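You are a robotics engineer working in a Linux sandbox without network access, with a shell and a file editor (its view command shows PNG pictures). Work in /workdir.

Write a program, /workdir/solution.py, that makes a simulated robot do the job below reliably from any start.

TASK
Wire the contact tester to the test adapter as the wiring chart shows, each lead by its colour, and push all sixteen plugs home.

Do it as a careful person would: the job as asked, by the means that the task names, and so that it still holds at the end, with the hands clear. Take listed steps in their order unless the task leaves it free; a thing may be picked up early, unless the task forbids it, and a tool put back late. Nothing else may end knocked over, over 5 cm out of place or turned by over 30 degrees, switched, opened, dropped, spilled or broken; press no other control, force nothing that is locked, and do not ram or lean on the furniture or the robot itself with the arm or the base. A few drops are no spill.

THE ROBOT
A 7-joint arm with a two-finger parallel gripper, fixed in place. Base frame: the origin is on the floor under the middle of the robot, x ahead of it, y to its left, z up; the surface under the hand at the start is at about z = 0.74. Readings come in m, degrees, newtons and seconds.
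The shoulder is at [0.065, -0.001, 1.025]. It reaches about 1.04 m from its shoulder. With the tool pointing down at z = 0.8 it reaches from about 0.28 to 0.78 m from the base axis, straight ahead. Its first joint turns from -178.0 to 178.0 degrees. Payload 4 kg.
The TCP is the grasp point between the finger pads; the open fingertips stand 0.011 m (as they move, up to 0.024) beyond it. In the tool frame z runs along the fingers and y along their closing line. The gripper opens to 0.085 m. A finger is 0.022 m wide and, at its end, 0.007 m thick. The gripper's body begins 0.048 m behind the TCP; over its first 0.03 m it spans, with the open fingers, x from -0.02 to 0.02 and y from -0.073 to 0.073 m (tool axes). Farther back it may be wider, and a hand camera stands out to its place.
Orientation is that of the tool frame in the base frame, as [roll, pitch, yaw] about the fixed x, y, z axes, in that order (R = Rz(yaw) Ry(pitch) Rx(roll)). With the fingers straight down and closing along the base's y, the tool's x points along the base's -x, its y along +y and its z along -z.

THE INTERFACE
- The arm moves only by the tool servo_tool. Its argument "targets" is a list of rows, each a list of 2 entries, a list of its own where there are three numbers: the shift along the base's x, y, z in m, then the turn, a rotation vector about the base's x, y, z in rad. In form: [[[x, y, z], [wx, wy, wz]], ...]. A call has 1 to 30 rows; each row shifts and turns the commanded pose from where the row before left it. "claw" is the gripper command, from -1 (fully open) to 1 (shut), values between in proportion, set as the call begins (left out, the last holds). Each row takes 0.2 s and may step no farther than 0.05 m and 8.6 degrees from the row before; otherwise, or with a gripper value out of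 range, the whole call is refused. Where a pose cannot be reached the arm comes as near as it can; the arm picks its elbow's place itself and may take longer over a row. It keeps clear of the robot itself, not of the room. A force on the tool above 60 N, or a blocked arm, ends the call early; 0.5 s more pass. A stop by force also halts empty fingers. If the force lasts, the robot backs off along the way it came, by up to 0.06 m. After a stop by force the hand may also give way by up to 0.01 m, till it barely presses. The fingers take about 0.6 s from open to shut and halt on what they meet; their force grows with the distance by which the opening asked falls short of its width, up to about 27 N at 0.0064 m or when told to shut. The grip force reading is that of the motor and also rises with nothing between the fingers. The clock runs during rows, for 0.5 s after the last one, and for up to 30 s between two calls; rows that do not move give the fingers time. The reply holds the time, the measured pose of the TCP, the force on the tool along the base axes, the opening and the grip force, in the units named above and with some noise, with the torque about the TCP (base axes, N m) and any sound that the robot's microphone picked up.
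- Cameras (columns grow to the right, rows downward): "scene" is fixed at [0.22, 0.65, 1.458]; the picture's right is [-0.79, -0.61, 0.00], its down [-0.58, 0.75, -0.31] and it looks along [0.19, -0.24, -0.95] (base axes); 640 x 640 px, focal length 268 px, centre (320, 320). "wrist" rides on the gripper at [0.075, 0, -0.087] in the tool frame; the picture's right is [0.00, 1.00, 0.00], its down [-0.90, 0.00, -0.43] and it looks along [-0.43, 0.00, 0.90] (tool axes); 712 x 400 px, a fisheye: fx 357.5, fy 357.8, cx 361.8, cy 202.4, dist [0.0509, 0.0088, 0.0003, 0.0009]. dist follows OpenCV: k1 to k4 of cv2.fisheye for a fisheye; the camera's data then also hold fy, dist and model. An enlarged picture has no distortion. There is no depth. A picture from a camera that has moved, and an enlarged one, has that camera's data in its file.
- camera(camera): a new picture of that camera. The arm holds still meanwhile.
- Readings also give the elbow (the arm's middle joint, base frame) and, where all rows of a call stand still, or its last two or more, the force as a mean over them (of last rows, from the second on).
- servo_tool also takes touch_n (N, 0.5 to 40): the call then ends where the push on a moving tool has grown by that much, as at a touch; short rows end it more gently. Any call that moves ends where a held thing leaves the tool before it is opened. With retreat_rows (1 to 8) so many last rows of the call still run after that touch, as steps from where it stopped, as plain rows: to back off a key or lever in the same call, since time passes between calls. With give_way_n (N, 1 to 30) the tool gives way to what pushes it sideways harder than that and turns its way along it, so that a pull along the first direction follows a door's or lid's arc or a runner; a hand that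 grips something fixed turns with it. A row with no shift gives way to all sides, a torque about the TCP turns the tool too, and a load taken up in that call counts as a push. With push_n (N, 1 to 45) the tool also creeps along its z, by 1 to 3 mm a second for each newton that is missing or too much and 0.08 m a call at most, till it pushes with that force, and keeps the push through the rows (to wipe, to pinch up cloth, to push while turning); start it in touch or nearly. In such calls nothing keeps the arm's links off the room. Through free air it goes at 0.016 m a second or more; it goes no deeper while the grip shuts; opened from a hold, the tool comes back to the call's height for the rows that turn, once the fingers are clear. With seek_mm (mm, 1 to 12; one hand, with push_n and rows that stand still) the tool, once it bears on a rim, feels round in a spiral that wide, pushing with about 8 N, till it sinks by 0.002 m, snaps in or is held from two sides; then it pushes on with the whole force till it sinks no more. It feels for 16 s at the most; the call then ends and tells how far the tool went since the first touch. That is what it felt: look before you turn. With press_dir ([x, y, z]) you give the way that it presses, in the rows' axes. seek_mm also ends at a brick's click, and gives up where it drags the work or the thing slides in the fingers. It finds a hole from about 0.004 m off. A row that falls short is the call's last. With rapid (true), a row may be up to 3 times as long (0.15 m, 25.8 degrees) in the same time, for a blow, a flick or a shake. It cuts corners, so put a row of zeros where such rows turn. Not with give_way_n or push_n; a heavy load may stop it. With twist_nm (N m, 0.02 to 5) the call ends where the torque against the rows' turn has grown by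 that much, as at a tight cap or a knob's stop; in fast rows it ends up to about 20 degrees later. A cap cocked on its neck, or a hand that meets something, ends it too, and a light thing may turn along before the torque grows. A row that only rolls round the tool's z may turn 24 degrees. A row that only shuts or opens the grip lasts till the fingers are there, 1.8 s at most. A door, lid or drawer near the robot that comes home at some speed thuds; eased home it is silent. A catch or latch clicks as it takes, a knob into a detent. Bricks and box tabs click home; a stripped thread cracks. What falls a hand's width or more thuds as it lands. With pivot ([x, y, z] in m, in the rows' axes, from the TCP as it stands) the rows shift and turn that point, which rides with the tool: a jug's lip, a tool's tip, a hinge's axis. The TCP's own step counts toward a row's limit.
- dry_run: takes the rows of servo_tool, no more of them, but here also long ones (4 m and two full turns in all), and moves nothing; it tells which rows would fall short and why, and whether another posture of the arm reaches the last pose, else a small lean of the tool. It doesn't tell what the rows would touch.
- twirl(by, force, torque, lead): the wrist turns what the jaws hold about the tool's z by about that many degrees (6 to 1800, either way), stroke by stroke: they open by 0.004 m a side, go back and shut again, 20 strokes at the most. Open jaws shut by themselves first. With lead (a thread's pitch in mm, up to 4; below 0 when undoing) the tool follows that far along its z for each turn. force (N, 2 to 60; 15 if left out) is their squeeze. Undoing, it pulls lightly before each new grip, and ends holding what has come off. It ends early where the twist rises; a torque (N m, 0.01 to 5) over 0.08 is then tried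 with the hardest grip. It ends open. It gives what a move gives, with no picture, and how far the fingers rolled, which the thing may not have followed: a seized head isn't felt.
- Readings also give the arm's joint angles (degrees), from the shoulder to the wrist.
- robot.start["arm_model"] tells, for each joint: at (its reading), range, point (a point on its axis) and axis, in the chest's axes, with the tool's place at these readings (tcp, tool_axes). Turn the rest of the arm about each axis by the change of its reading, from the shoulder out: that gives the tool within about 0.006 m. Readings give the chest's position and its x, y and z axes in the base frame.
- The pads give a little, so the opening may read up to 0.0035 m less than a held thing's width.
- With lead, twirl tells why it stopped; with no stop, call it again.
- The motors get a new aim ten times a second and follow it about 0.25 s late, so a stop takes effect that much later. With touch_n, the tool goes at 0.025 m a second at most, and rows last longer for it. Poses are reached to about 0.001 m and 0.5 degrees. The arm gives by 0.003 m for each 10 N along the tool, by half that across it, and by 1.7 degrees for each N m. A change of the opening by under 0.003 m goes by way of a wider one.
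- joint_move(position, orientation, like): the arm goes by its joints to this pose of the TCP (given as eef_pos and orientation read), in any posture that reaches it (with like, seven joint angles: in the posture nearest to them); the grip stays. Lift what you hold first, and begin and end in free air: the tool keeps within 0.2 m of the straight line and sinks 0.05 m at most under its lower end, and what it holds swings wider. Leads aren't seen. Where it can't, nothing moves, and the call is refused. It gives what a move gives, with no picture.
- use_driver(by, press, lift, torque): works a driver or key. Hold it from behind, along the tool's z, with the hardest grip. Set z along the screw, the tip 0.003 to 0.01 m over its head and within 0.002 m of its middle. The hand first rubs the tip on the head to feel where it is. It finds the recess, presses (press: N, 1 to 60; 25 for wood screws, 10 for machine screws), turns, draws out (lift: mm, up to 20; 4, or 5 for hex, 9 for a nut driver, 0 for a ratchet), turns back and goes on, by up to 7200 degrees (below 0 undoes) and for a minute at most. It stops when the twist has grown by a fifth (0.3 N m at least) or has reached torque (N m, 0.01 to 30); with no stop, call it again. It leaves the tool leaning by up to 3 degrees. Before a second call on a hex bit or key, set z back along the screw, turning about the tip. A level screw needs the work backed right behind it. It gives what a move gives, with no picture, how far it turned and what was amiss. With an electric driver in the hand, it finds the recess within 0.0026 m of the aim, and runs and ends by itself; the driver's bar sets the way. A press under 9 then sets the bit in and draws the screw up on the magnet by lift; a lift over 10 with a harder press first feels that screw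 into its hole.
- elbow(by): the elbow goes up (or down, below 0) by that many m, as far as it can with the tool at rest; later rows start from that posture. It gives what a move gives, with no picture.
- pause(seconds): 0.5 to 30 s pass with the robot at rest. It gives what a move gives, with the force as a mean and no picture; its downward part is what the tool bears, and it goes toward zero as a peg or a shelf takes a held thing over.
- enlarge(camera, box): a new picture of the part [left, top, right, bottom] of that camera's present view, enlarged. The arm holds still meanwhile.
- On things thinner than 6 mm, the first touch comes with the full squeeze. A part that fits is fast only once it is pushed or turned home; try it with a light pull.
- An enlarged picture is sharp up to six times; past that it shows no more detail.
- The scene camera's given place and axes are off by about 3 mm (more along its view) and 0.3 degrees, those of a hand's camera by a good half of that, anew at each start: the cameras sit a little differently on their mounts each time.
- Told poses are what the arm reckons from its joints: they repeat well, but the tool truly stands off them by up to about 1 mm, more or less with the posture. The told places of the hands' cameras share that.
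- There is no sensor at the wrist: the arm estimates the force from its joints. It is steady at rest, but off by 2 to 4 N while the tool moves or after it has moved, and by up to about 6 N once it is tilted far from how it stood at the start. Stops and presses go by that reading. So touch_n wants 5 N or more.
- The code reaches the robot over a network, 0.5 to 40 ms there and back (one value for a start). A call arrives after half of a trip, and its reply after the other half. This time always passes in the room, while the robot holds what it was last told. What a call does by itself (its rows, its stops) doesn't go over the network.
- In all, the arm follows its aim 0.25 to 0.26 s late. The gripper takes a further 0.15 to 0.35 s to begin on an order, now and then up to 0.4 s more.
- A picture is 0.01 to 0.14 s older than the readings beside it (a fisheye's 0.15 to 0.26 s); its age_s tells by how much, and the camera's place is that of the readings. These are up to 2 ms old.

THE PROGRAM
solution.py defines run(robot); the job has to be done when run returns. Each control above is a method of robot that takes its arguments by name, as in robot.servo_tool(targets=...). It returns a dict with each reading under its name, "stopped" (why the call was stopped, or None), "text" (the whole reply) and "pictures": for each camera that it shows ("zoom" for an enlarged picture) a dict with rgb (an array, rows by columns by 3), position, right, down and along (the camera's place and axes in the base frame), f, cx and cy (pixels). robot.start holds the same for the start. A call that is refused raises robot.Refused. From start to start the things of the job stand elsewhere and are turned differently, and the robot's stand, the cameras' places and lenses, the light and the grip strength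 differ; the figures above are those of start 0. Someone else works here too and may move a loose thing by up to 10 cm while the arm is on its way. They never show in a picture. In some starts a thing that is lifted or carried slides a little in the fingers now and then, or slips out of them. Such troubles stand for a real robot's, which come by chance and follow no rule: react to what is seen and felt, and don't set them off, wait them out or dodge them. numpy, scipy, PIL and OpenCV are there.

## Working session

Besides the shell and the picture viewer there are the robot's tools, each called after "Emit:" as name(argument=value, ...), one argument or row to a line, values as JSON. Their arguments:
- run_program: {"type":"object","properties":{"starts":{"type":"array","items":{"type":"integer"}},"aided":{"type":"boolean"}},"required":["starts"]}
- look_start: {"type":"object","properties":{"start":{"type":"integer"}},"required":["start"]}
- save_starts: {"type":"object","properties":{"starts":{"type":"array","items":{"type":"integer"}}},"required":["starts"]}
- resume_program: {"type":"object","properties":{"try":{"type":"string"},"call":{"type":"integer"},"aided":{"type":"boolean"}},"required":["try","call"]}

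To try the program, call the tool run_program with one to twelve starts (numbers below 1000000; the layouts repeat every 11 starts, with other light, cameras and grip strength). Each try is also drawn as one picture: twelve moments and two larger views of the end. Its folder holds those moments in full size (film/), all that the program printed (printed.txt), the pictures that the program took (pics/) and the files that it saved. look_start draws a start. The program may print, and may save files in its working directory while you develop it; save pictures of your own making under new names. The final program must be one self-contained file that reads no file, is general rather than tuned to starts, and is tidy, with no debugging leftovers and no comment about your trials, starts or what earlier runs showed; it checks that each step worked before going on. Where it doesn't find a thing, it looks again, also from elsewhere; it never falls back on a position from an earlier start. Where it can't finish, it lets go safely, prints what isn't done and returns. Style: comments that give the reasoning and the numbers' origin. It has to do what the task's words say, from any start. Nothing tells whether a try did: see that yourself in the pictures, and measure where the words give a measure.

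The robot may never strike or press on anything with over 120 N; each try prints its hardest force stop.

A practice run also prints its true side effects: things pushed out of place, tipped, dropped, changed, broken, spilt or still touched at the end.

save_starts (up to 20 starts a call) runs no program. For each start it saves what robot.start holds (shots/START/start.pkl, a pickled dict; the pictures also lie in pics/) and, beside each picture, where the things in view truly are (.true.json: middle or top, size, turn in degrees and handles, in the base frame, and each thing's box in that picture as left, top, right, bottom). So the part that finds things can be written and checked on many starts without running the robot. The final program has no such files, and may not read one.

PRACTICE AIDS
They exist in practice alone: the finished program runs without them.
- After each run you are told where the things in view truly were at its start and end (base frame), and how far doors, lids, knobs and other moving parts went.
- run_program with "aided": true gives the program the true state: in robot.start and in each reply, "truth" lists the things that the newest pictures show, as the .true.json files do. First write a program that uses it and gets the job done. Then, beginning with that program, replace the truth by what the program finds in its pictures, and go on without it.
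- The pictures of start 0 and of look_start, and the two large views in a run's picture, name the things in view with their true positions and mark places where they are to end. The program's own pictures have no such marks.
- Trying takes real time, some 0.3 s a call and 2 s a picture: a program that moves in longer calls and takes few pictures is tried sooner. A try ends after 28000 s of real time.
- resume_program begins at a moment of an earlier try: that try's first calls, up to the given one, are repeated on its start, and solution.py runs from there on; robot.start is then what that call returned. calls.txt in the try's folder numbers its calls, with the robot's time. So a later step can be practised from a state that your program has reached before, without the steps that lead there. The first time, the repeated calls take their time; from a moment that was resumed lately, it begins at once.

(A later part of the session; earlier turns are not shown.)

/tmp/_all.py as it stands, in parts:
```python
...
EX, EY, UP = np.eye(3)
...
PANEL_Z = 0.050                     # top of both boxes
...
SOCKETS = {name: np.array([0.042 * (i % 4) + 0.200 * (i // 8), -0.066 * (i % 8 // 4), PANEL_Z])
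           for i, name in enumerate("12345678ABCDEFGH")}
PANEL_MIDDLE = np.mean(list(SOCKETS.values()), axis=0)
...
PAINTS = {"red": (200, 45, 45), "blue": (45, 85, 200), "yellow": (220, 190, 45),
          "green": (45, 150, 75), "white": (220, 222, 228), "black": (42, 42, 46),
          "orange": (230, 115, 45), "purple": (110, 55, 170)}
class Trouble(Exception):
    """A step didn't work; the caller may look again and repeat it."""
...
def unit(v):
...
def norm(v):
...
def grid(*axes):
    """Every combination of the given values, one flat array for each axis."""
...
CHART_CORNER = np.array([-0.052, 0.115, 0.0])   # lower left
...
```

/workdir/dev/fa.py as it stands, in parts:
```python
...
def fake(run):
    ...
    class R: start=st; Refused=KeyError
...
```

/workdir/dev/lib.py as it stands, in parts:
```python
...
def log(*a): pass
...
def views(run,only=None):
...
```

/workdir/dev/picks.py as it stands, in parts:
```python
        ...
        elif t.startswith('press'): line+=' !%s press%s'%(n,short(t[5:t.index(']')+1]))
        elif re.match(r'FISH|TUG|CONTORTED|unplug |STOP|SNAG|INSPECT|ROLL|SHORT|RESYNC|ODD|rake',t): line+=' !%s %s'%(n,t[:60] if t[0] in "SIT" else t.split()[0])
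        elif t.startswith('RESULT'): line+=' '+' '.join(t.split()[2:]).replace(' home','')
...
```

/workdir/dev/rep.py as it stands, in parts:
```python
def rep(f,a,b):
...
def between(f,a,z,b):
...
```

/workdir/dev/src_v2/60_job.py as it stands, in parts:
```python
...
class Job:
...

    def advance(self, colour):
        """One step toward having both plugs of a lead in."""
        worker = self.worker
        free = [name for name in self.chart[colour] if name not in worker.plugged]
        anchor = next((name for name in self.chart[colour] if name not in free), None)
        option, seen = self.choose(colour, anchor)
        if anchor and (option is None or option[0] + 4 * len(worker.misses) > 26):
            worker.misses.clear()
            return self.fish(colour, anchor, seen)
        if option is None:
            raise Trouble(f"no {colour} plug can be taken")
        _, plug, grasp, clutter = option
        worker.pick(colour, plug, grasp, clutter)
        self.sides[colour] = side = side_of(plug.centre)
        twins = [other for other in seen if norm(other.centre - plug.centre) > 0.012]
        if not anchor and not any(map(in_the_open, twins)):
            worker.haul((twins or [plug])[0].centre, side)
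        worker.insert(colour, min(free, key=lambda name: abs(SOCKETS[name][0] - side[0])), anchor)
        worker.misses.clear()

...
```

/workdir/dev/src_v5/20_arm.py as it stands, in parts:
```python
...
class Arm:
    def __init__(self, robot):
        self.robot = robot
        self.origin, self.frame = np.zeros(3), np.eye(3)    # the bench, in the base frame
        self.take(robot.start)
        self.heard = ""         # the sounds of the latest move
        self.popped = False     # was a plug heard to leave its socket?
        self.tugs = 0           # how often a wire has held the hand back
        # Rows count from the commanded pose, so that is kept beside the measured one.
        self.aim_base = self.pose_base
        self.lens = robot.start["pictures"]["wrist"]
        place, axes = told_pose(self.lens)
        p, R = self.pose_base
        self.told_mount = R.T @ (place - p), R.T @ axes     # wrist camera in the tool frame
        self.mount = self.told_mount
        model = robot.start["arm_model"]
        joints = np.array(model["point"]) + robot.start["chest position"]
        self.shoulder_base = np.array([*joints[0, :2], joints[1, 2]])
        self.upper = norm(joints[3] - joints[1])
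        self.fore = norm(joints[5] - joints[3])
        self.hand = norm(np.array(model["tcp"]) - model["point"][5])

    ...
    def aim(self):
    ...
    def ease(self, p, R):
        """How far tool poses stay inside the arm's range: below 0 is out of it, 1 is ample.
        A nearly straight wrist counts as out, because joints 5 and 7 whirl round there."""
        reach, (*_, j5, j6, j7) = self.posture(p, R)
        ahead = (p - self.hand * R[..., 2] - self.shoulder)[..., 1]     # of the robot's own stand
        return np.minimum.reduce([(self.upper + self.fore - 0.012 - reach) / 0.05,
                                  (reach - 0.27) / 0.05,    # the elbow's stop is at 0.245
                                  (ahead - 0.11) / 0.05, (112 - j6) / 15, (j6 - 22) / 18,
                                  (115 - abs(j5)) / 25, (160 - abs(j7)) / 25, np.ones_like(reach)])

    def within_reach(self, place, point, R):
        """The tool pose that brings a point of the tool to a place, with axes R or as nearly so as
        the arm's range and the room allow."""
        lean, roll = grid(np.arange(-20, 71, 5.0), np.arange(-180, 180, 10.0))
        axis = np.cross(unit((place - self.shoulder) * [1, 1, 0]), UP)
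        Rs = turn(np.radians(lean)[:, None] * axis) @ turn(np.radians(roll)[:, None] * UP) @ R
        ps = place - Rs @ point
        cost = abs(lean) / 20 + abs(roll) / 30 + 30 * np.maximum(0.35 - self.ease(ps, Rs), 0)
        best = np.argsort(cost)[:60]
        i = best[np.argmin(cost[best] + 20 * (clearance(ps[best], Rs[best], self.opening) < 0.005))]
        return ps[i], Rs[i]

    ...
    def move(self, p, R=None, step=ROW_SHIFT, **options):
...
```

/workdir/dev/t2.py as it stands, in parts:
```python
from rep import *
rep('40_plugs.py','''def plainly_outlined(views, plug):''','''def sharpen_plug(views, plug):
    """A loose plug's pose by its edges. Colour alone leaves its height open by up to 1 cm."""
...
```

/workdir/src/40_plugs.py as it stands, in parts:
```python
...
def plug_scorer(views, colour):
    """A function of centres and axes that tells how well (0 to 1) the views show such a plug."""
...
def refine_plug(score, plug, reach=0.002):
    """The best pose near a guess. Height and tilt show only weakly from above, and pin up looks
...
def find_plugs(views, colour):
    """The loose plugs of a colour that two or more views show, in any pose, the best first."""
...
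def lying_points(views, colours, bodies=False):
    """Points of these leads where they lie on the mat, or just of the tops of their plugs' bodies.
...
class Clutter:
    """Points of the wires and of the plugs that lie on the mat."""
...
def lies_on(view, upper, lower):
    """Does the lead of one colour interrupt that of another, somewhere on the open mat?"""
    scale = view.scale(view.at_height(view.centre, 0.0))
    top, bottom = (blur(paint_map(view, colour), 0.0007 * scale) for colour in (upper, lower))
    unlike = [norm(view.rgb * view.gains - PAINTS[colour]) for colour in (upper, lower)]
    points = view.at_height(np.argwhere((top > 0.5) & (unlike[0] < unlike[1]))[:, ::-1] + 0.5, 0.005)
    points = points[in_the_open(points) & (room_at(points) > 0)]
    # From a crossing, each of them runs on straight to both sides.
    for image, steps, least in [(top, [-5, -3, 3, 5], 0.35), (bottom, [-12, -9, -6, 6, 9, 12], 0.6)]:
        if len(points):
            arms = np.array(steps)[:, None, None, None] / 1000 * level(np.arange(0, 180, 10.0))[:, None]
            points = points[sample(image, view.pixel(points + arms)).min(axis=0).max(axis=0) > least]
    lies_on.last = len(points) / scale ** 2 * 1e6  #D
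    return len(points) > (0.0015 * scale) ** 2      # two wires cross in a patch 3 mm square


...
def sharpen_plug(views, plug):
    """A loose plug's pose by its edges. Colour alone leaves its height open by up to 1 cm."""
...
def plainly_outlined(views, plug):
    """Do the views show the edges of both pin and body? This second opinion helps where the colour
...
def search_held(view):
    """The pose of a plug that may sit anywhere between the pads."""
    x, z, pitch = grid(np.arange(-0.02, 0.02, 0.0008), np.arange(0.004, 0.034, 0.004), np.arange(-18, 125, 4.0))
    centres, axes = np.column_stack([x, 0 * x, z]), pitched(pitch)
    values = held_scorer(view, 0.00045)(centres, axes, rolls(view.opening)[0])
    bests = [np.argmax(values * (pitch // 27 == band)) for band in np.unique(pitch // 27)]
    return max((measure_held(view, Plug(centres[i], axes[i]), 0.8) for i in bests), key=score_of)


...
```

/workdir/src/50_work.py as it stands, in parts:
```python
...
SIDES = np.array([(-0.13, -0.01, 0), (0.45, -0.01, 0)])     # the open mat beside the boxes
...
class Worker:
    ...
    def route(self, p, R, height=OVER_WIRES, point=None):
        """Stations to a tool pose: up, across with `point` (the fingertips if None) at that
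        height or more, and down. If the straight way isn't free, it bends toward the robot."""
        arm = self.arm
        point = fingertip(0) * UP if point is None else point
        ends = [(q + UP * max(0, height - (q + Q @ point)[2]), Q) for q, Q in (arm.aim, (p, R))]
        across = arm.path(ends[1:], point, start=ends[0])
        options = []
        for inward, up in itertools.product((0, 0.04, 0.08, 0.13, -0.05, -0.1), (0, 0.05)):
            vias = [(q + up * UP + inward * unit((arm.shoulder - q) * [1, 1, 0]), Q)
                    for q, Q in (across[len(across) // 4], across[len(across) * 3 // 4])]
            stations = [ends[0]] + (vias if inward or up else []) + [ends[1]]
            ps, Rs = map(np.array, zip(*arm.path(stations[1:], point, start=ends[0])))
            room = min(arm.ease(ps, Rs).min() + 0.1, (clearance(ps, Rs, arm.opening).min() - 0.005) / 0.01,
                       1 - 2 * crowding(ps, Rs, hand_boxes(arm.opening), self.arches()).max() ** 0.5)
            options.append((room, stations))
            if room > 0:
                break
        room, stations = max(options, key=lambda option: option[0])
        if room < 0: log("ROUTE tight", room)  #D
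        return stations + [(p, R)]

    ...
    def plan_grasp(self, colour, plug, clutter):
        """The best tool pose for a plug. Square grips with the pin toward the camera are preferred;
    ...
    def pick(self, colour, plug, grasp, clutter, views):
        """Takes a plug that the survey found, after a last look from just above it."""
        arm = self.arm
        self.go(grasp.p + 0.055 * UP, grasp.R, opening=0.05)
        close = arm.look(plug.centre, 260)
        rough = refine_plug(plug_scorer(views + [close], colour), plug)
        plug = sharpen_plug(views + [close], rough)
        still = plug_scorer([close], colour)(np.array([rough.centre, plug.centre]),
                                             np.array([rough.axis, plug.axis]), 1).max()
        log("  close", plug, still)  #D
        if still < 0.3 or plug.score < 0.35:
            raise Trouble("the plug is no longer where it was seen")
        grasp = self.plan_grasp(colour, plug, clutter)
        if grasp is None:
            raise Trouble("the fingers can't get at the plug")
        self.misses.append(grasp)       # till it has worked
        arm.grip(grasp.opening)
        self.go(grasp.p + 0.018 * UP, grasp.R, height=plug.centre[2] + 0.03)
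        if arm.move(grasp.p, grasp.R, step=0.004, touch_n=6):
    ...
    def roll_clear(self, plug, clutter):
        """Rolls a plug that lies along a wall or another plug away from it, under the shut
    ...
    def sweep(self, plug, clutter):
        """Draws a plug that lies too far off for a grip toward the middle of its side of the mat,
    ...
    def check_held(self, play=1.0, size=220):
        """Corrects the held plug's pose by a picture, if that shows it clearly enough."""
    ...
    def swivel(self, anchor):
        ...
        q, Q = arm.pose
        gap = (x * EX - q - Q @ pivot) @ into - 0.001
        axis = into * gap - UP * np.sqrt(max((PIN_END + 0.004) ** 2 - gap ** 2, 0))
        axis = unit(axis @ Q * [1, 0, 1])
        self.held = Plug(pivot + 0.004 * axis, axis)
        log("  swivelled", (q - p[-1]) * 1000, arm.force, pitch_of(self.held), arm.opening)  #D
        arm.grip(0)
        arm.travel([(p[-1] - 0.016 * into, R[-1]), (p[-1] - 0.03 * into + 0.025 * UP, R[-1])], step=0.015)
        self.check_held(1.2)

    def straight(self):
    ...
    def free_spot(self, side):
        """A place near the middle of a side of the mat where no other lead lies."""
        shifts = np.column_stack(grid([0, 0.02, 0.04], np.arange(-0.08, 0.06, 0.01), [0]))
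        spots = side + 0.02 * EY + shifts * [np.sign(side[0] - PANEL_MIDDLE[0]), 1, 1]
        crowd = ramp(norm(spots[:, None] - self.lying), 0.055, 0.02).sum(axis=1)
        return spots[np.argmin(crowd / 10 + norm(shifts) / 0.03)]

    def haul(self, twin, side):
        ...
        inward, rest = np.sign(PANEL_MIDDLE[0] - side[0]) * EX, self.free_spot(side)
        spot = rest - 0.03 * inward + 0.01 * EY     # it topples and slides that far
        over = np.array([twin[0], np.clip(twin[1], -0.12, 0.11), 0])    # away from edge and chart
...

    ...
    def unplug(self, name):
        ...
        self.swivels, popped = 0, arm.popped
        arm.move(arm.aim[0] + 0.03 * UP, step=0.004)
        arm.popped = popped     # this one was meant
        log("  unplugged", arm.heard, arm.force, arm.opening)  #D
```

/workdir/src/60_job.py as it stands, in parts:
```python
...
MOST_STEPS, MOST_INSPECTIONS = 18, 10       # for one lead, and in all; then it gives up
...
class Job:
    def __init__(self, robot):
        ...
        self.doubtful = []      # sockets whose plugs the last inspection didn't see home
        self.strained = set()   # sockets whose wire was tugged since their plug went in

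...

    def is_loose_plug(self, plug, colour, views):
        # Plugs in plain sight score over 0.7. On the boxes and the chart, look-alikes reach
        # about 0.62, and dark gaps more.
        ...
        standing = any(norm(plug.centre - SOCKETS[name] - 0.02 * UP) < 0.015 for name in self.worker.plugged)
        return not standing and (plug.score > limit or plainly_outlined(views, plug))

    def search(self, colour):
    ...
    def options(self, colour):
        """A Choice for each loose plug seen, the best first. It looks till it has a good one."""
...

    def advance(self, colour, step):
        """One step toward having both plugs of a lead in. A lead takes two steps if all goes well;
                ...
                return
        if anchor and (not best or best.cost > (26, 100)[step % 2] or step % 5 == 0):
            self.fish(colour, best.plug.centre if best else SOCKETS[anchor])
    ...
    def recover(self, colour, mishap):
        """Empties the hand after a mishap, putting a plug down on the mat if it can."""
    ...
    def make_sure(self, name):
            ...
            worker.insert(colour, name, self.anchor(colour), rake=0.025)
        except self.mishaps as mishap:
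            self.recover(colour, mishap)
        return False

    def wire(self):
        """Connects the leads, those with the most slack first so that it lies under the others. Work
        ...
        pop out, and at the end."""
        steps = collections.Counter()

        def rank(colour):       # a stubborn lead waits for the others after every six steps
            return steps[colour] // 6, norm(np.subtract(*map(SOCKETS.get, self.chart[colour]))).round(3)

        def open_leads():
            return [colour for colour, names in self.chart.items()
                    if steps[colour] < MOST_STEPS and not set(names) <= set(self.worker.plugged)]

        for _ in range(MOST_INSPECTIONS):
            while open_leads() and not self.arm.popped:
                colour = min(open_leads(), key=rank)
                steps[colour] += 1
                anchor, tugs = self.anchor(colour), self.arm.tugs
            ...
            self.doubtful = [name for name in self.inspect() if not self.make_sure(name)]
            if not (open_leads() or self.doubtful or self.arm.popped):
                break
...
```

```bash
cd /workdir/dev; python3 - <<'E'
from rep import *
rep('40_plugs.py','(0.0015 * scale) ** 2      # two','(0.0017 * scale) ** 2      # two')
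# foreign lead first
rep('60_job.py','''        self.strained = set()''','''        self.steps = collections.Counter()      # colour: the steps spent on that lead
        self.strained = set()''')
rep('60_job.py','''    def is_loose_plug(self, plug, colour, views):
''','''    def open_leads(self):
        return [colour for colour, names in self.chart.items()
                if self.steps[colour] < MOST_STEPS and not set(names) <= set(self.worker.plugged)]

    def lead_on(self, colour, views):
        """An unfinished lead that lies across this one, or None. Shadows can pass for black wire."""
        shown = all if colour == "black" else any
        return next((other for other in self.open_leads() if other != colour
                     and shown(lies_on(view, other, colour) for view in views)), None)

    def is_loose_plug(self, plug, colour, views):
''')
rep('60_job.py','''        return not standing and (plug.score > limit or plainly_outlined(views, plug))
''','''        on_chart = plug.centre[1] > CHART_CORNER[1] and plug.centre[2] > PANEL_Z
        return not (standing or on_chart) and (plug.score > limit or plainly_outlined(views, plug))
''')
between('60_job.py','    def advance(self, colour, step):','''        if anchor and (not best or best.cost''','''    def advance(self, colour):
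        """One step toward having both plugs of a lead in. A lead takes two steps if all goes well;
        after more, now and then another means is tried than the one that seems best."""
        self.steps[colour] += 1
        worker, step, anchor = self.worker, self.steps[colour], self.anchor(colour)
        choices = self.options(colour)
        best = choices[0] if choices else None
        # A lead that lies across this one would be carried along and fall between the boxes.
        self.urgent = self.lead_on(colour, best.views) if best and anchor and step < 6 else None
        if self.urgent:
            log("UNDER", self.urgent)  #D
            return
        # Grasps that cost over 7 are far askew, shallow or crowded, and often lose the plug.
        if best and step % 3 and (best.grasp is None or best.grasp.cost > 7):
            if worker.roll_clear(best.plug, best.clutter) or any(
                    worker.sweep(choice.plug, choice.clutter) for choice in choices[:2]):
                return
''')
rep('60_job.py','''        self.strained = set()''','''        self.urgent = None      # the colour of a lead that is in another one's way
        self.strained = set()''')
between('60_job.py','''        steps = collections.Counter()

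        def rank''','''                except self.mishaps as mishap:
                    self.recover(colour, mishap)
                if anchor and''','''        def rank(colour):       # a stubborn lead waits for the others after every six steps
            span = norm(np.subtract(*map(SOCKETS.get, self.chart[colour])))
            return self.steps[colour] // 6, span.round(3)

        for _ in range(MOST_INSPECTIONS):
            while self.open_leads() and not self.arm.popped:
                colour, self.urgent = self.urgent or min(self.open_leads(), key=rank), None
                anchor, tugs = self.anchor(colour), self.arm.tugs
                try:
                    self.advance(colour)
''')
rep('60_job.py','if not (open_leads() or','if not (self.open_leads() or')
# where the twin lands
rep('50_work.py','''np.arange(-0.08, 0.06, 0.01), [0]))
        spots = side + 0.02 * EY + shifts''','''np.arange(-0.06, 0.081, 0.01), [0]))
        spots = side - 0.02 * EY + shifts''')
rep('50_work.py','spot = rest - 0.03 * inward + 0.01 * EY     # it topples and slides that far','spot = rest - 0.03 * inward + 0.055 * EY    # it topples, and its wire draws it, that far')
rep('50_work.py','''        spots = side - 0.02 * EY + shifts * [np.sign(side[0] - PANEL_MIDDLE[0]), 1, 1]
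''','''        spots = side - 0.02 * EY + shifts * [np.sign(side[0] - PANEL_MIDDLE[0]), 1, 1]
''')
# route ends within reach
rep('50_work.py','''        ends = [(q + UP * max(0, height - (q + Q @ point)[2]), Q) for q, Q in (arm.aim, (p, R))]
''','''        ends = [arm.drawn_in(q + UP * max(0, height - (q + Q @ point)[2]), Q) for q, Q in (arm.aim, (p, R))]
''')
rep('20_arm.py','''    def within_reach(self''','''    def drawn_in(self, p, R):
        """A tool pose, shifted toward the shoulder as far as the arm would be too short for it."""
        line = p - self.hand * R[:, 2] - self.shoulder
        return p - unit(line) * max(0, norm(line) - self.longest), R

    def within_reach(self''')
rep('20_arm.py','(self.upper + self.fore - 0.012 - reach) / 0.05','(self.longest - reach) / 0.05')
rep('20_arm.py','''        self.hand = norm(''','''        self.longest = self.upper + self.fore - 0.012       # the elbow stays bent by 20 degrees
        self.hand = norm(''')
# still there?
between('50_work.py','''        rough = refine_plug(plug_scorer(views + [close]''','''        log("  close"''','''        plug = sharpen_plug(views + [close], refine_plug(plug_scorer(views + [close], colour), plug))
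        play = np.column_stack(grid(*[[-0.0015, 0, 0.0015]] * 3))   # the views disagree that much
        still = plug_scorer([close], colour)(plug.centre + play, plug.axis + 0 * play, 1).max()
''')
rep('50_work.py','if still < 0.3 or plug.score < 0.35:','if still < 0.4 or plug.score < 0.35:')
# edge grips
rep('50_work.py','''        self.check_held(1.2)
''','''        if arm.opening > 0.016:     # the light grip was a hard one then
            raise Trouble("the plug is held by its edges")
        self.check_held(1.2)
''')
rep('50_work.py','arm.move(arm.aim[0] + 0.03 * UP, step=0.004)\n','arm.move(arm.aim[0] + 0.03 * UP, step=0.004, touch_n=30)\n')
rep('40_plugs.py','np.arange(-0.02, 0.02, 0.0008)','np.arange(-0.02, 0.015, 0.0008)')
E
sed -i 's/FISH|TUG/FISH|UNDER|SWEEP|TUG/' picks.py; cd ..; dev/mk.sh dev/e0.py; sed -n '/def advance/,/def recover/p' src/60_job.py; cd dev; cat > t11.py <<'E'
from fa import *
import lib,time
lib.log=print
for run,n,c in [('024_start41',242,'blue'),('024_start39',337,'blue'),('024_start36',423,'black'),('024_start36',407,'black')]:
    job,w,arm=fake(run); w.plugged={'2':c}
    V=views(run,set(range(n-5,n+1))); vs=[V[k] for k in sorted(V)][-2:]
    t=time.time(); cl=Clutter(vs); print(time.time()-t)
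    w.plan_grasp(c,find_plugs(vs,c)[0],cl)
    w.lying=lying_points(vs,set(PAINTS)-{c}); print(w.free_spot(SIDES[int(c=='black')]))
E
python3 t11.py
```

```text
    def advance(self, colour):
        """One step toward having both plugs of a lead in. A lead takes two steps if all goes well;
        after more, now and then another means is tried than the one that seems best."""
        self.steps[colour] += 1
        worker, step, anchor = self.worker, self.steps[colour], self.anchor(colour)
        choices = self.options(colour)
        best = choices[0] if choices else None
        # A lead that lies across this one would be carried along and fall between the boxes.
        self.urgent = self.lead_on(colour, best.views) if best and anchor and step < 6 else None
        if self.urgent:
            log("UNDER", self.urgent)  #D
            return
        # Grasps that cost over 7 are far askew, shallow or crowded, and often lose the plug.
        if best and step % 3 and (best.grasp is None or best.grasp.cost > 7):
            if worker.roll_clear(best.plug, best.clutter) or any(
                    worker.sweep(choice.plug, choice.clutter) for choice in choices[:2]):
                return
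        if anchor and (not best or best.cost > (26, 100)[step % 2] or step % 5 == 0):
            self.fish(colour, best.plug.centre if best else SOCKETS[anchor])
            return
        if not best or best.grasp is None:
            raise Trouble(f"no {colour} plug can be taken")
        _, plug, grasp, clutter, views = best
        self.sides[colour] = side = side_of(SOCKETS[anchor] if anchor else plug.centre)
        worker.pick(colour, plug, grasp, clutter, views)
        if not anchor:
            twin = max((other.plug for other in choices if norm(other.plug.centre - plug.centre) > 0.011),
                       key=score_of, default=None)
            # A twin that may lie among the standing plugs is lifted out before anything drags it.
            place = twin.centre if twin and in_the_open(twin.centre) else worker.haul((twin or plug).centre, side)
            worker.straighten(None)
            worker.haul(place, side)
        name = min(set(self.chart[colour]) - {anchor}, key=lambda name: abs(SOCKETS[name][0] - side[0]))
        worker.insert(colour, name, anchor)
        worker.misses.clear()

    def recover(self, colour, mishap):
2.0814108848571777
  grasp Plug([-128.1   -2.2    6.5] h149 up0 s0.88) pitch 90 skew 0 lean 0 lift 0.002 ease 1.0 cost 2.5666666666666664
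[-0.13  0.04  0.  ]
2.343977928161621
  grasp Plug([-111.5   -4.8    6.5] h124 up0 s0.84) pitch 90 skew 0 lean 0 lift 0.002 ease 1.0 cost 2.5666666666666664
[-0.17  0.03  0.  ]
4.3280487060546875
  grasp Plug([423.3   6.7   6.5] h48 up0 s0.73) pitch 90 skew 0 lean 0 lift 0.002 ease 1.0 cost 3.9666666666666663
[0.49 0.03 0.  ]
2.7633297443389893
  grasp Plug([424.4   5.9   6.5] h45 up0 s0.76) pitch 90 skew -15 lean 0 lift 0.002 ease 1.0 cost 4.845572916666667
[0.49 0.03 0.  ]
```

```bash
cd /workdir; ls; wc -l src/* solution.py; ls dev; ls runs | tail -20; df -h /workdir | tail -1
```

```text
dev
pics
runs
shots
solution.py
src
start0
   148 src/10_base.py
    81 src/15_shapes.py
   251 src/20_arm.py
    96 src/25_see.py
   122 src/30_bench.py
    67 src/35_chart.py
   421 src/40_plugs.py
   644 src/50_work.py
   260 src/60_job.py
    43 src/90_dev.py
  2133 solution.py
  4266 total
aim.py
cl.py
e0.py
e1.py
e10.py
e11.py
e12.py
e13.py
e2.py
e3.py
e4.py
e5.py
e6.py
e7.py
e8.py
e9.py
ed.py
fa.py
frames.pkl
g1.py
g10.py
g11.py
g12.py
g13.py
g14.py
g15.py
g16.py
g17.py
g18.py
g19.py
g2.py
g20.py
g21.py
g22.py
g3.py
g4.py
g5.py
g6.py
g7.py
g8.py
g9.py
hp.py
hq.py
hs.py
lg.sh
lib.py
lib0.py
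m.py
mk.sh
picks.py
rep.py
res.py
sh.py
show.sh
src_v1
src_v2
src_v3
src_v4
src_v5
t.py
t10.py
t11.py
t2.py
t3.py
t4.py
t5.py
t6.py
t7.py
t8.py
t9.py
th.py
tw.py
u.py
zz.py
023_start26
023_start27
023_start28
023_start29
023_start30
023_start31
023_start32
023_start38
024_start27
024_start33
024_start34
024_start35
024_start36
024_start37
024_start38
024_start39
024_start40
024_start41
024_start42
024_start43
/dev/vda        252G  8.1G   74G  10% /
```

```bash
cd /workdir; cat dev/mk.sh dev/e0.py; cat src/10_base.py src/15_shapes.py src/20_arm.py
```

```text
#!/bin/bash
cd /workdir; cat src/[1-8]*.py src/90_dev.py $1 > solution.py; python3 -m pyflakes solution.py 2>/dev/null | head; python3 -c "import ast;ast.parse(open('solution.py').read())"
import collections
import contextlib
import itertools

import cv2
import numpy as np
from scipy import ndimage
from scipy.optimize import least_squares, linear_sum_assignment
from scipy.spatial.transform import Rotation

# ---------------------------------------------------------------------------
# The equipment. Lengths are in m, measured by triangulation in enlarged
# pictures. Bench frame: the origin is on the mat under socket 1, x runs along
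# the socket rows toward the adapter, y toward the chart, z up.
# ---------------------------------------------------------------------------
EX, EY, UP = np.eye(3)
NEARLY_UP = UP + 1e-3 * EX          # has a cross product with upright things too
PANEL_Z = 0.050                     # top of both boxes
RING_R = 0.0095                     # coloured ring round a socket
SOCKETS = {name: np.array([0.042 * (i % 4) + 0.200 * (i // 8), -0.066 * (i % 8 // 4), PANEL_Z])
           for i, name in enumerate("12345678ABCDEFGH")}
PANEL_MIDDLE = np.mean(list(SOCKETS.values()), axis=0)
# The paints, as RGB in neutral light; the tester's rings show them in this order.
PAINTS = {"red": (200, 45, 45), "blue": (45, 85, 200), "yellow": (220, 190, 45),
          "green": (45, 150, 75), "white": (220, 222, 228), "black": (42, 42, 46),
          "orange": (230, 115, 45), "purple": (110, 55, 170)}


class Trouble(Exception):
    """A step didn't work; the caller may look again and repeat it."""


class Snag(Trouble):
    """A wire holds the hand back."""


def unit(v):
    v = np.asarray(v, float)
    return v / (np.linalg.norm(v, axis=-1, keepdims=True) + 1e-12)


def norm(v):
    return np.linalg.norm(v, axis=-1)


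def dot(a, b):
    return np.sum(a * b, axis=-1)


def turn(vector):
    """Rotation matrix of a rotation vector."""
    return Rotation.from_rotvec(vector).as_matrix()


def turn_of(matrix):
    """Rotation vector of a rotation matrix."""
    return Rotation.from_matrix(matrix).as_rotvec()


def apart(pose, other):
    """The distance between two poses; a turn counts as at 10 cm from its axis."""
    return max(norm(pose[0] - other[0]), 0.1 * norm(turn_of(pose[1] @ other[1].T)))


def level(heading):
    """Level unit vector with this heading (degrees from x toward y)."""
    a = np.radians(heading)
    return np.stack([np.cos(a), np.sin(a), np.zeros_like(a)], axis=-1)


def heading_of(v):
    return np.degrees(np.arctan2(v[..., 1], v[..., 0]))


def wrap(degrees):
    return (degrees + 180) % 360 - 180


def tool_axes(heading, dip):
    """Tool axes (as columns) for fingers that point `dip` degrees below the level
    direction `heading` and close level. Below a dip of 90 the camera is on top."""
    h, d = level(heading), np.radians(dip)[..., None]
    x, z = h * np.sin(d) + UP * np.cos(d), h * np.cos(d) - UP * np.sin(d)
    return np.stack([x, np.cross(z, x), z], axis=-1)


def grid(*axes):
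    """Every combination of the given values, one flat array for each axis."""
    return [a.ravel() for a in np.meshgrid(*axes, indexing="ij")]


def sample(image, px):
    """Bilinear values of an image at pixel places (pixel centres lie at +0.5)."""
    flat = (px.reshape(-1, 2) - 0.5).astype(np.float32)
    count = len(flat)
    flat = np.pad(flat, ((0, -count % 1024), (0, 0))).reshape(-1, 1024, 2)  # remap limits a side
    out = cv2.remap(image, flat, None, cv2.INTER_LINEAR, borderMode=cv2.BORDER_CONSTANT)
    return out.reshape((-1,) + image.shape[2:])[:count].reshape(px.shape[:-1] + image.shape[2:])


def blur(image, sigma):
    return cv2.GaussianBlur(image.astype(np.float32), (0, 0), sigma)


class View:
    """A picture without distortion, and its camera (axes: right, down, along as columns)."""

    def __init__(self, picture, place, axes):
        self.rgb, self.f = picture["rgb"], picture["f"]
        self.centre = np.array([picture["cx"], picture["cy"]])
        self.place, self.axes = place, axes
        self.tool = None        # a wrist view's tool pose (place, axes) ...
        self.opening = None     # ... and finger opening
        self.known, self.gains, self.paints = None, None, {}      # kept by paint_map

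    def pixel(self, points):
        q = (points - self.place) @ self.axes
        return self.centre + self.f * q[..., :2] / np.maximum(q[..., 2:], 1e-3)

    def scale(self, point):
        """Pixels for each metre at a point."""
        return self.f / norm(point - self.place)

    def ray(self, px):
        q = (np.asarray(px, float) - self.centre) / self.f
        return unit(np.concatenate([q, np.ones_like(q[..., :1])], axis=-1) @ self.axes.T)

    def at_height(self, px, z):
        ray = self.ray(px)
        return self.place + ray * ((z - self.place[2]) / ray[..., 2])[..., None]

    def inside(self, points, border=2):
        px = self.pixel(points)
        return np.all((px > border) & (px < np.array(self.rgb.shape[1::-1]) - border), axis=-1)

    def plan(self, xs, ys, z, image=None):
        """The picture (or a map of its size) laid on the level plane at height z."""
        x, y = np.meshgrid(xs, ys)
        points = np.stack([x, y, np.full_like(x, z)], axis=-1)
        return sample(self.rgb if image is None else image, self.pixel(points))


def told_pose(picture):
    """A camera's place and axes in the base frame, as the robot tells them."""
    axes = np.column_stack([picture[k] for k in ("right", "down", "along")])
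    return np.array(picture["position"], float), Rotation.from_matrix(axes).as_matrix()


# ---------------------------------------------------------------------------
# Shapes, for keeping clear. A box is (x0, y0, z0, x1, y1, z1).
# ---------------------------------------------------------------------------
BODY_HALF, BODY_SIDE, BODY_ROUND = 0.016, 0.0065, 0.003     # a plug's 32 x 13 x 13 mm body
PIN_END, TAIL_END = 0.034, -0.026   # along its axis, from the middle of the body
PIN_LENGTH = PIN_END - BODY_HALF
MAT = (-0.42, -0.20, -1.0, 0.75, 0.31, 0.0)
TESTER = (-0.027, -0.124, 0.0, 0.153, 0.096, PANEL_Z)
ADAPTER = (0.173, -0.124, 0.0, 0.353, 0.096, PANEL_Z)
FURNITURE = np.array([MAT, TESTER, ADAPTER,
                      (0.193, 0.030, 0.0, 0.333, 0.090, 0.070),     # the adapter's contact block
                      (-1.50, -0.25, -0.05, -0.44, 0.31, 0.10),     # the next bench and its trays
                      (-1.50, 0.29, -1.0, 1.50, 1.00, 2.0),         # wall behind, with its sill
                      (0.75, -2.00, -1.0, 1.50, 1.00, 2.0)])        # wall on the right
CHART_CORNER = np.array([-0.052, 0.115, 0.0])   # lower left
CHART_WIDTH, CHART_HEIGHT = 0.425, 0.31
CHART_UP = unit([0, 0.165, 0.26])
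CORNERS = np.array(list(itertools.product((0, 3), (1, 4), (2, 5))))


def fingertip(opening):
    """How far the fingertips stand beyond the TCP: they swing on 57 mm links."""
    return 0.024 - 0.057 + np.sqrt(0.057 ** 2 - (opening / 2 - 0.006) ** 2)


def finger_boxes(opening):
    """Pad, its backing and the linkage of both fingers, in the tool frame."""
    y, z = opening / 2, fingertip(opening)
    one = np.array([(-0.011, y, z - 0.038, 0.011, y + 0.007, z),
                    (-0.0075, y + 0.007, z - 0.038, 0.0075, y + 0.017, z - 0.009),
                    (-0.014, y, z - 0.058, 0.014, y + 0.030, z - 0.038),
                    (-0.020, y * 0.6 + 0.002, -0.06, 0.020, 0.064 + y * 0.25, z - 0.058)])
    return np.vstack([one, one[:, [0, 4, 2, 3, 1, 5]] * [1, -1, 1, 1, -1, 1]])


def hand_boxes(opening):
    return np.vstack([finger_boxes(opening),
                      [(-0.030, -0.070, -0.090, 0.030, 0.070, -0.060),      # knuckles
                       (-0.040, -0.040, -0.310, 0.040, 0.040, -0.090),      # body and wrist
                       (0.065, -0.014, -0.118, 0.097, 0.014, -0.087),       # camera
                       (-0.053, -0.016, -0.123, -0.030, 0.016, -0.084),     # block opposite it
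                       (0.040, -0.046, -0.165, 0.082, 0.046, -0.140)]])     # the wrist's own module


def box_distance(points, boxes):
    """Distance from points to the nearest of some boxes; below 0 inside."""
    nearest = np.inf
    for box in np.atleast_2d(boxes).astype(np.float32):
        x, y, z = (np.maximum(box[i] - points[..., i], points[..., i] - box[i + 3]) for i in range(3))
        outside = np.sqrt(sum(np.maximum(d, 0) ** 2 for d in (x, y, z)))
        nearest = np.minimum(nearest, outside + np.minimum(np.maximum(np.maximum(x, y), z), 0))
    return nearest


def room_at(points):
    """Distance from points to the fixed things. The chart may be loose, so it gets 1 cm more."""
    q = points - CHART_CORNER
    chart = np.maximum(q @ np.cross(EX, CHART_UP), abs(q[..., 0] - CHART_WIDTH / 2) - CHART_WIDTH / 2)
    return np.minimum(box_distance(points, FURNITURE), chart - 0.01)


def clearance(p, R, opening):
    """Room between the hand and the fixed things, for tool poses. The pads may come close;
    parts farther back are given a margin that grows to 2 cm."""
    points = np.vstack([np.column_stack(grid(*[
        np.linspace(box[i], box[i + 3], 2 + int((box[i + 3] - box[i]) / 0.036)) for i in range(3)]))
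        for box in hand_boxes(opening)])
    margin = np.clip(-0.1 * points[:, 2], 0, 0.02)
    placed = p[..., None, :] + points @ np.swapaxes(R, -1, -2)
    return np.min(room_at(placed.astype(np.float32)) - margin, axis=-1)


def crowding(p, R, boxes, points):
    """How many of the points lie in or within 1 mm of tool-frame boxes, for each tool pose."""
    counts = np.zeros(len(p))
    for i in range(0, len(p) if len(points) else 0, 200):
        local = ((points - p[i:i + 200, None]) @ R[i:i + 200]).astype(np.float32)
        counts[i:i + 200] = np.sum(box_distance(local, boxes) < 0.001, axis=1)
    return counts


# ---------------------------------------------------------------------------
# The arm, commanded in the bench frame
# ---------------------------------------------------------------------------
FULL_OPENING = 0.085
ROW_SHIFT, ROW_TURN = 0.045, 8.0    # just under the limits of a servo row
SNAG_N = 7      # above the force reading's own error, below the 11 N that pull a plug out


class Arm:
    def __init__(self, robot):
        self.robot = robot
        self.origin, self.frame = np.zeros(3), np.eye(3)    # the bench, in the base frame
        self.take(robot.start)
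        self.heard = ""         # the sounds of the latest move
        self.popped = False     # was a plug heard to leave its socket?
        self.tugs = 0           # how often a wire has held the hand back
        # Rows count from the commanded pose, so that is kept beside the measured one.
        self.aim_base = self.pose_base
        self.lens = robot.start["pictures"]["wrist"]
        place, axes = told_pose(self.lens)
        p, R = self.pose_base
        self.told_mount = R.T @ (place - p), R.T @ axes     # wrist camera in the tool frame
        self.mount = self.told_mount
        model = robot.start["arm_model"]
        joints = np.array(model["point"]) + robot.start["chest position"]
        self.shoulder_base = np.array([*joints[0, :2], joints[1, 2]])
        self.upper = norm(joints[3] - joints[1])
        self.fore = norm(joints[5] - joints[3])
        self.longest = self.upper + self.fore - 0.012       # the elbow stays bent by 20 degrees
        self.hand = norm(np.array(model["tcp"]) - model["point"][5])

    def take(self, reply):
        self.reply = reply
        self.pose_base = (np.array(reply["eef_pos"], float),
                          Rotation.from_euler("xyz", reply["orientation"], degrees=True).as_matrix())
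        self.opening = reply["gripper_width"]
        self.joints = np.array(reply["joint angles"], float)
        self.touched = "as much as was asked" in (reply.get("stopped") or "")

    def to_bench(self, p, R):
        return (p - self.origin) @ self.frame, self.frame.T @ R

    def to_base(self, p, R):
        return self.origin + self.frame @ p, self.frame @ R

    @property
    def pose(self):
        return self.to_bench(*self.pose_base)

    @property
    def aim(self):
        return self.to_bench(*self.aim_base)

    @property
    def shoulder(self):
        return (self.shoulder_base - self.origin) @ self.frame

    force = property(lambda self: np.array(self.reply.get("mean force", self.reply["contact_force"])) @ self.frame)  #D
    # ----- reach -----

    def posture(self, p, R):
        """For tool poses: the distance from shoulder to wrist, and the seven joint angles
        (degrees) with the elbow straight up and the wrist bent forward."""
        x, z = R[..., 0], R[..., 2]
        line = p - self.hand * z - self.shoulder
        reach, line = norm(line), unit(line)
        side = unit(np.cross(UP, line))
        lift, bend = (np.arccos(np.clip((reach ** 2 + a ** 2 - b ** 2) / (2 * reach * a), -1, 1))
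                      for a, b in [(self.upper, self.fore), (self.fore, self.upper)])
        fore = line * np.cos(bend)[..., None] - np.cross(line, side) * np.sin(bend)[..., None]
        hinge = unit(np.cross(fore, z))
        return reach, np.degrees([
            np.radians(heading_of(line @ self.frame.T)), np.arccos(line[..., 2]) - lift,
            0 * reach, lift + bend,
            np.arctan2(dot(np.cross(hinge, side), fore), dot(side, hinge)),
            np.arccos(np.clip(dot(fore, z), -1, 1)),
            np.arctan2(dot(x, hinge), dot(x, np.cross(z, hinge)))])

    def ease(self, p, R):
        """How far tool poses stay inside the arm's range: below 0 is out of it, 1 is ample.
        A nearly straight wrist counts as out, because joints 5 and 7 whirl round there."""
        reach, (*_, j5, j6, j7) = self.posture(p, R)
        ahead = (p - self.hand * R[..., 2] - self.shoulder)[..., 1]     # of the robot's own stand
        return np.minimum.reduce([(self.longest - reach) / 0.05,
                                  (reach - 0.27) / 0.05,    # the elbow's stop is at 0.245
                                  (ahead - 0.11) / 0.05, (112 - j6) / 15, (j6 - 22) / 18,
                                  (115 - abs(j5)) / 25, (160 - abs(j7)) / 25, np.ones_like(reach)])

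    def drawn_in(self, p, R):
        """A tool pose, shifted toward the shoulder as far as the arm would be too short for it."""
        line = p - self.hand * R[:, 2] - self.shoulder
        return p - unit(line) * max(0, norm(line) - self.longest), R

    def within_reach(self, place, point, R):
        """The tool pose that brings a point of the tool to a place, with axes R or as nearly so as
        the arm's range and the room allow."""
        lean, roll = grid(np.arange(-20, 71, 5.0), np.arange(-180, 180, 10.0))
        axis = np.cross(unit((place - self.shoulder) * [1, 1, 0]), UP)
        Rs = turn(np.radians(lean)[:, None] * axis) @ turn(np.radians(roll)[:, None] * UP) @ R
        ps = place - Rs @ point
        cost = abs(lean) / 20 + abs(roll) / 30 + 30 * np.maximum(0.35 - self.ease(ps, Rs), 0)
        best = np.argsort(cost)[:60]
        i = best[np.argmin(cost[best] + 20 * (clearance(ps[best], Rs[best], self.opening) < 0.005))]
        return ps[i], Rs[i]

    def lean_and_roll(self, p, R):
        """Splits an orientation into its lean from straight down (a rotation vector) and its
        heading, the latter unwrapped round the arm's own direction as joint 7 demands."""
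        axis = np.cross(-UP, R[:, 2])
        lean = unit(axis) * np.arctan2(norm(axis), -R[2, 2])
        outward = 90 + wrap(heading_of(p - self.hand * R[:, 2] - self.shoulder) - 90)
        expected = outward + self.posture(p, R)[1][6]
        return lean, expected + wrap(heading_of(turn(-lean) @ R[:, 0]) - expected)

    def path(self, stations, point=(0, 0, 0), step=ROW_SHIFT, start=None):
        """Poses, a row apart, through the stations. `point` (tool frame) moves in straight
        lines, and the tool rolls the way round that spares joint 7 its stop."""
        poses = [start or self.aim]
        for p1, R1 in stations:
            p0, R0 = poses[-1]
            (lean0, roll0), (lean1, roll1) = self.lean_and_roll(p0, R0), self.lean_and_roll(p1, R1)
            if norm(turn_of(R1 @ R0.T)) < 0.2:
                roll1 = roll0 + wrap(roll1 - roll0)
            angle = np.hypot(np.degrees(norm(lean1 - lean0)), roll1 - roll0)
            for count in itertools.count(max(1, int(max(norm(p1 - p0) / step, angle / ROW_TURN)))):
                t = np.linspace(0, 1, count + 1)[:, None]
                Rs = turn(lean0 + t * (lean1 - lean0)) @ tool_axes(
                    roll0 + t[:, 0] * (roll1 - roll0), np.full(count + 1, 90.0))
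                ps = (1 - t) * (p0 + R0 @ point) + t * (p1 + R1 @ point) - Rs @ point
                turns = np.degrees(norm(turn_of(Rs[1:] @ Rs[:-1].transpose(0, 2, 1))))
                if norm(np.diff(ps, axis=0)).max() <= step * 1.05 and turns.max() <= ROW_TURN * 1.05:
                    break
            poses += list(zip(ps[1:], Rs[1:]))
        return poses[1:]

    def rows(self, poses):
        poses = [self.aim_base] + [self.to_base(*pose) for pose in poses]
        return [[(p1 - p0).tolist(), turn_of(R1 @ R0.T).tolist()]
                for (p0, R0), (p1, R1) in zip(poses, poses[1:])]

    # ----- moving -----

    def follow(self, poses, opening=None, rest=0, **options):
        """Runs through the poses and `rest` still rows. Returns why it stopped early, or None."""
        poses = list(poses) + [poses[-1] if len(poses) else self.aim] * rest
        if opening is not None:
            options["claw"] = float(np.clip(1 - 2 * opening / FULL_OPENING, -1, 1))
        self.heard = ""
        for first in range(0, len(poses), 30):
            part = poses[first:first + 30]
            self.take(self.robot.servo_tool(targets=self.rows(part), **options))
            self.heard += str(self.reply.get("heard", ""))
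            self.popped |= "pop" in self.heard
            self.aim_base = self.to_base(*part[-1])
            if self.reply["stopped"] or apart(self.pose, self.aim) > 0.025:     # no push bends it so
                if not self.reply["stopped"]: log("SHORT", self.pose[0], self.aim[0], self.joints)  #D
                self.aim_base = self.pose_base
                return self.reply["stopped"] or "it fell short"
        return None

    def travel(self, stations, point=(0, 0, 0), step=ROW_SHIFT, rest=1, feel=False, **options):
        """Goes through free air. The arm lets its elbow sag sideways as the hand turns, so long
        ways go in stretches with the elbow raised again after each. If it is to `feel` for wires
        and one holds it back, it retraces its way till that is slack, and tries once more."""
        poses = [self.aim] + self.path(stations, point, step)
        at, caught, last = 0, None, len(poses) - 1
        if feel:
            options["touch_n"] = SNAG_N
        while at < last:
            end = last if last - at <= 14 else at + min(14, (last - at) // 2)
            before = self.force  #D
            stopped = self.follow(poses[at + 1:end + 1], rest=rest * (end == last), **options)
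            if self.touched:
                here = self.pose
                self.tugs += 1
                log("TUG", here[0], self.force - before); shot(self); self.look(here[0] + 0.02 * here[1][:, 2])  #D
                end = at = min(range(at, end + 1), key=lambda i: apart(poses[i], here))
                while at and apart(poses[at], here) < 0.03:
                    at -= 1
                self.follow(poses[at:max(end, at + 1)][::-1], rest=1)
                if caught and apart(here, caught) < 0.03:
                    raise Snag("a wire holds the hand back")
                caught = here
                continue
            if not stopped and apart(self.pose, self.aim) > 0.004:
                log("RESYNC", self.pose[0], self.aim[0], self.joints)  #D
                self.aim_base = self.pose_base      # a stop under load leaves the two out of step
                stopped = self.move(*poses[end])
            if not self.reply["stopped"] and abs(self.joints[2]) > 30 and self.pose[0][2] > 0.06:
                self.take(self.robot.elbow(by=0.3))
            if stopped or apart(self.pose, self.aim) > 0.007:
                self.aim_base = self.pose_base
                raise Trouble(f"the arm didn't get there ({stopped or 'it fell short'})")
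            at = end

    def contorted(self):
        """Has the wrist flipped or the elbow sunk? Then rows no longer go where `ease` expects."""
        return self.joints[5] < 0 or abs(self.joints[2]) > 70

    def change_posture(self, p, R):
        """Goes to a pose by the joints, ending with the elbow up and the wrist bent forward."""
        place, axes = self.to_base(p, R)
        self.take(self.robot.joint_move(
            position=place.tolist(), like=self.posture(p, R)[1].tolist(),
            orientation=Rotation.from_matrix(axes).as_euler("xyz", degrees=True).tolist()))
        self.aim_base = self.pose_base

    def unload(self):
        """Brings the commanded pose back to the measured one, so that the arm stops pressing."""
        self.follow([self.pose])

    def move(self, p, R=None, step=ROW_SHIFT, **options):
        station = np.asarray(p, float), self.aim[1] if R is None else R
        return self.follow(self.path([station], step=step), **options)

    def grip(self, opening):
        self.follow([], opening=opening, rest=1)

    # ----- looking -----

    def wrist_view(self, picture):
        """Places a wrist picture by the tool's pose and the calibrated mount. The place that
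        comes with a picture wanders by 3 mm against the tool's as the hand turns."""
        p, R = self.to_bench(*picture["tool"])
        view = View(picture, p + R @ self.mount[0], R @ self.mount[1])
        view.tool, view.opening = (p, R), self.opening
        return view

    def snap(self, target, size):
        """An enlarged wrist picture, `size` fisheye pixels wide, round a point."""
        p, R = self.pose
        q = ((target - p) @ R - self.mount[0]) @ self.mount[1]
        angle = np.arctan2(norm(q[:2]), q[2])
        px = unit(q[:2]) * self.lens["f"] * angle * (1 + self.lens["dist"][0] * angle ** 2)
        px += self.lens["cx"], self.lens["cy"]
        limit = np.array(self.lens["rgb"].shape[1::-1]) - size
        left, top = np.clip(px - size / 2, 0, limit).astype(int).tolist()
        reply = self.robot.enlarge(camera="wrist", box=[left, top, left + size, top + size])
        return dict(reply["pictures"]["zoom"], tool=self.pose_base)

    def look(self, target, size=400):
        return self.wrist_view(self.snap(target, size))

    def viewpoint(self, target, distance, R, above=0.0):
        """The tool pose with axes R whose camera sees `target` from that distance, `above`
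        degrees over the middle of its picture (the fingers fill the lower part)."""
        a = np.radians(above)
        sight = self.mount[1] @ [0, -np.sin(a), np.cos(a)]
        return target - R @ (self.mount[0] + distance * sight), R
```

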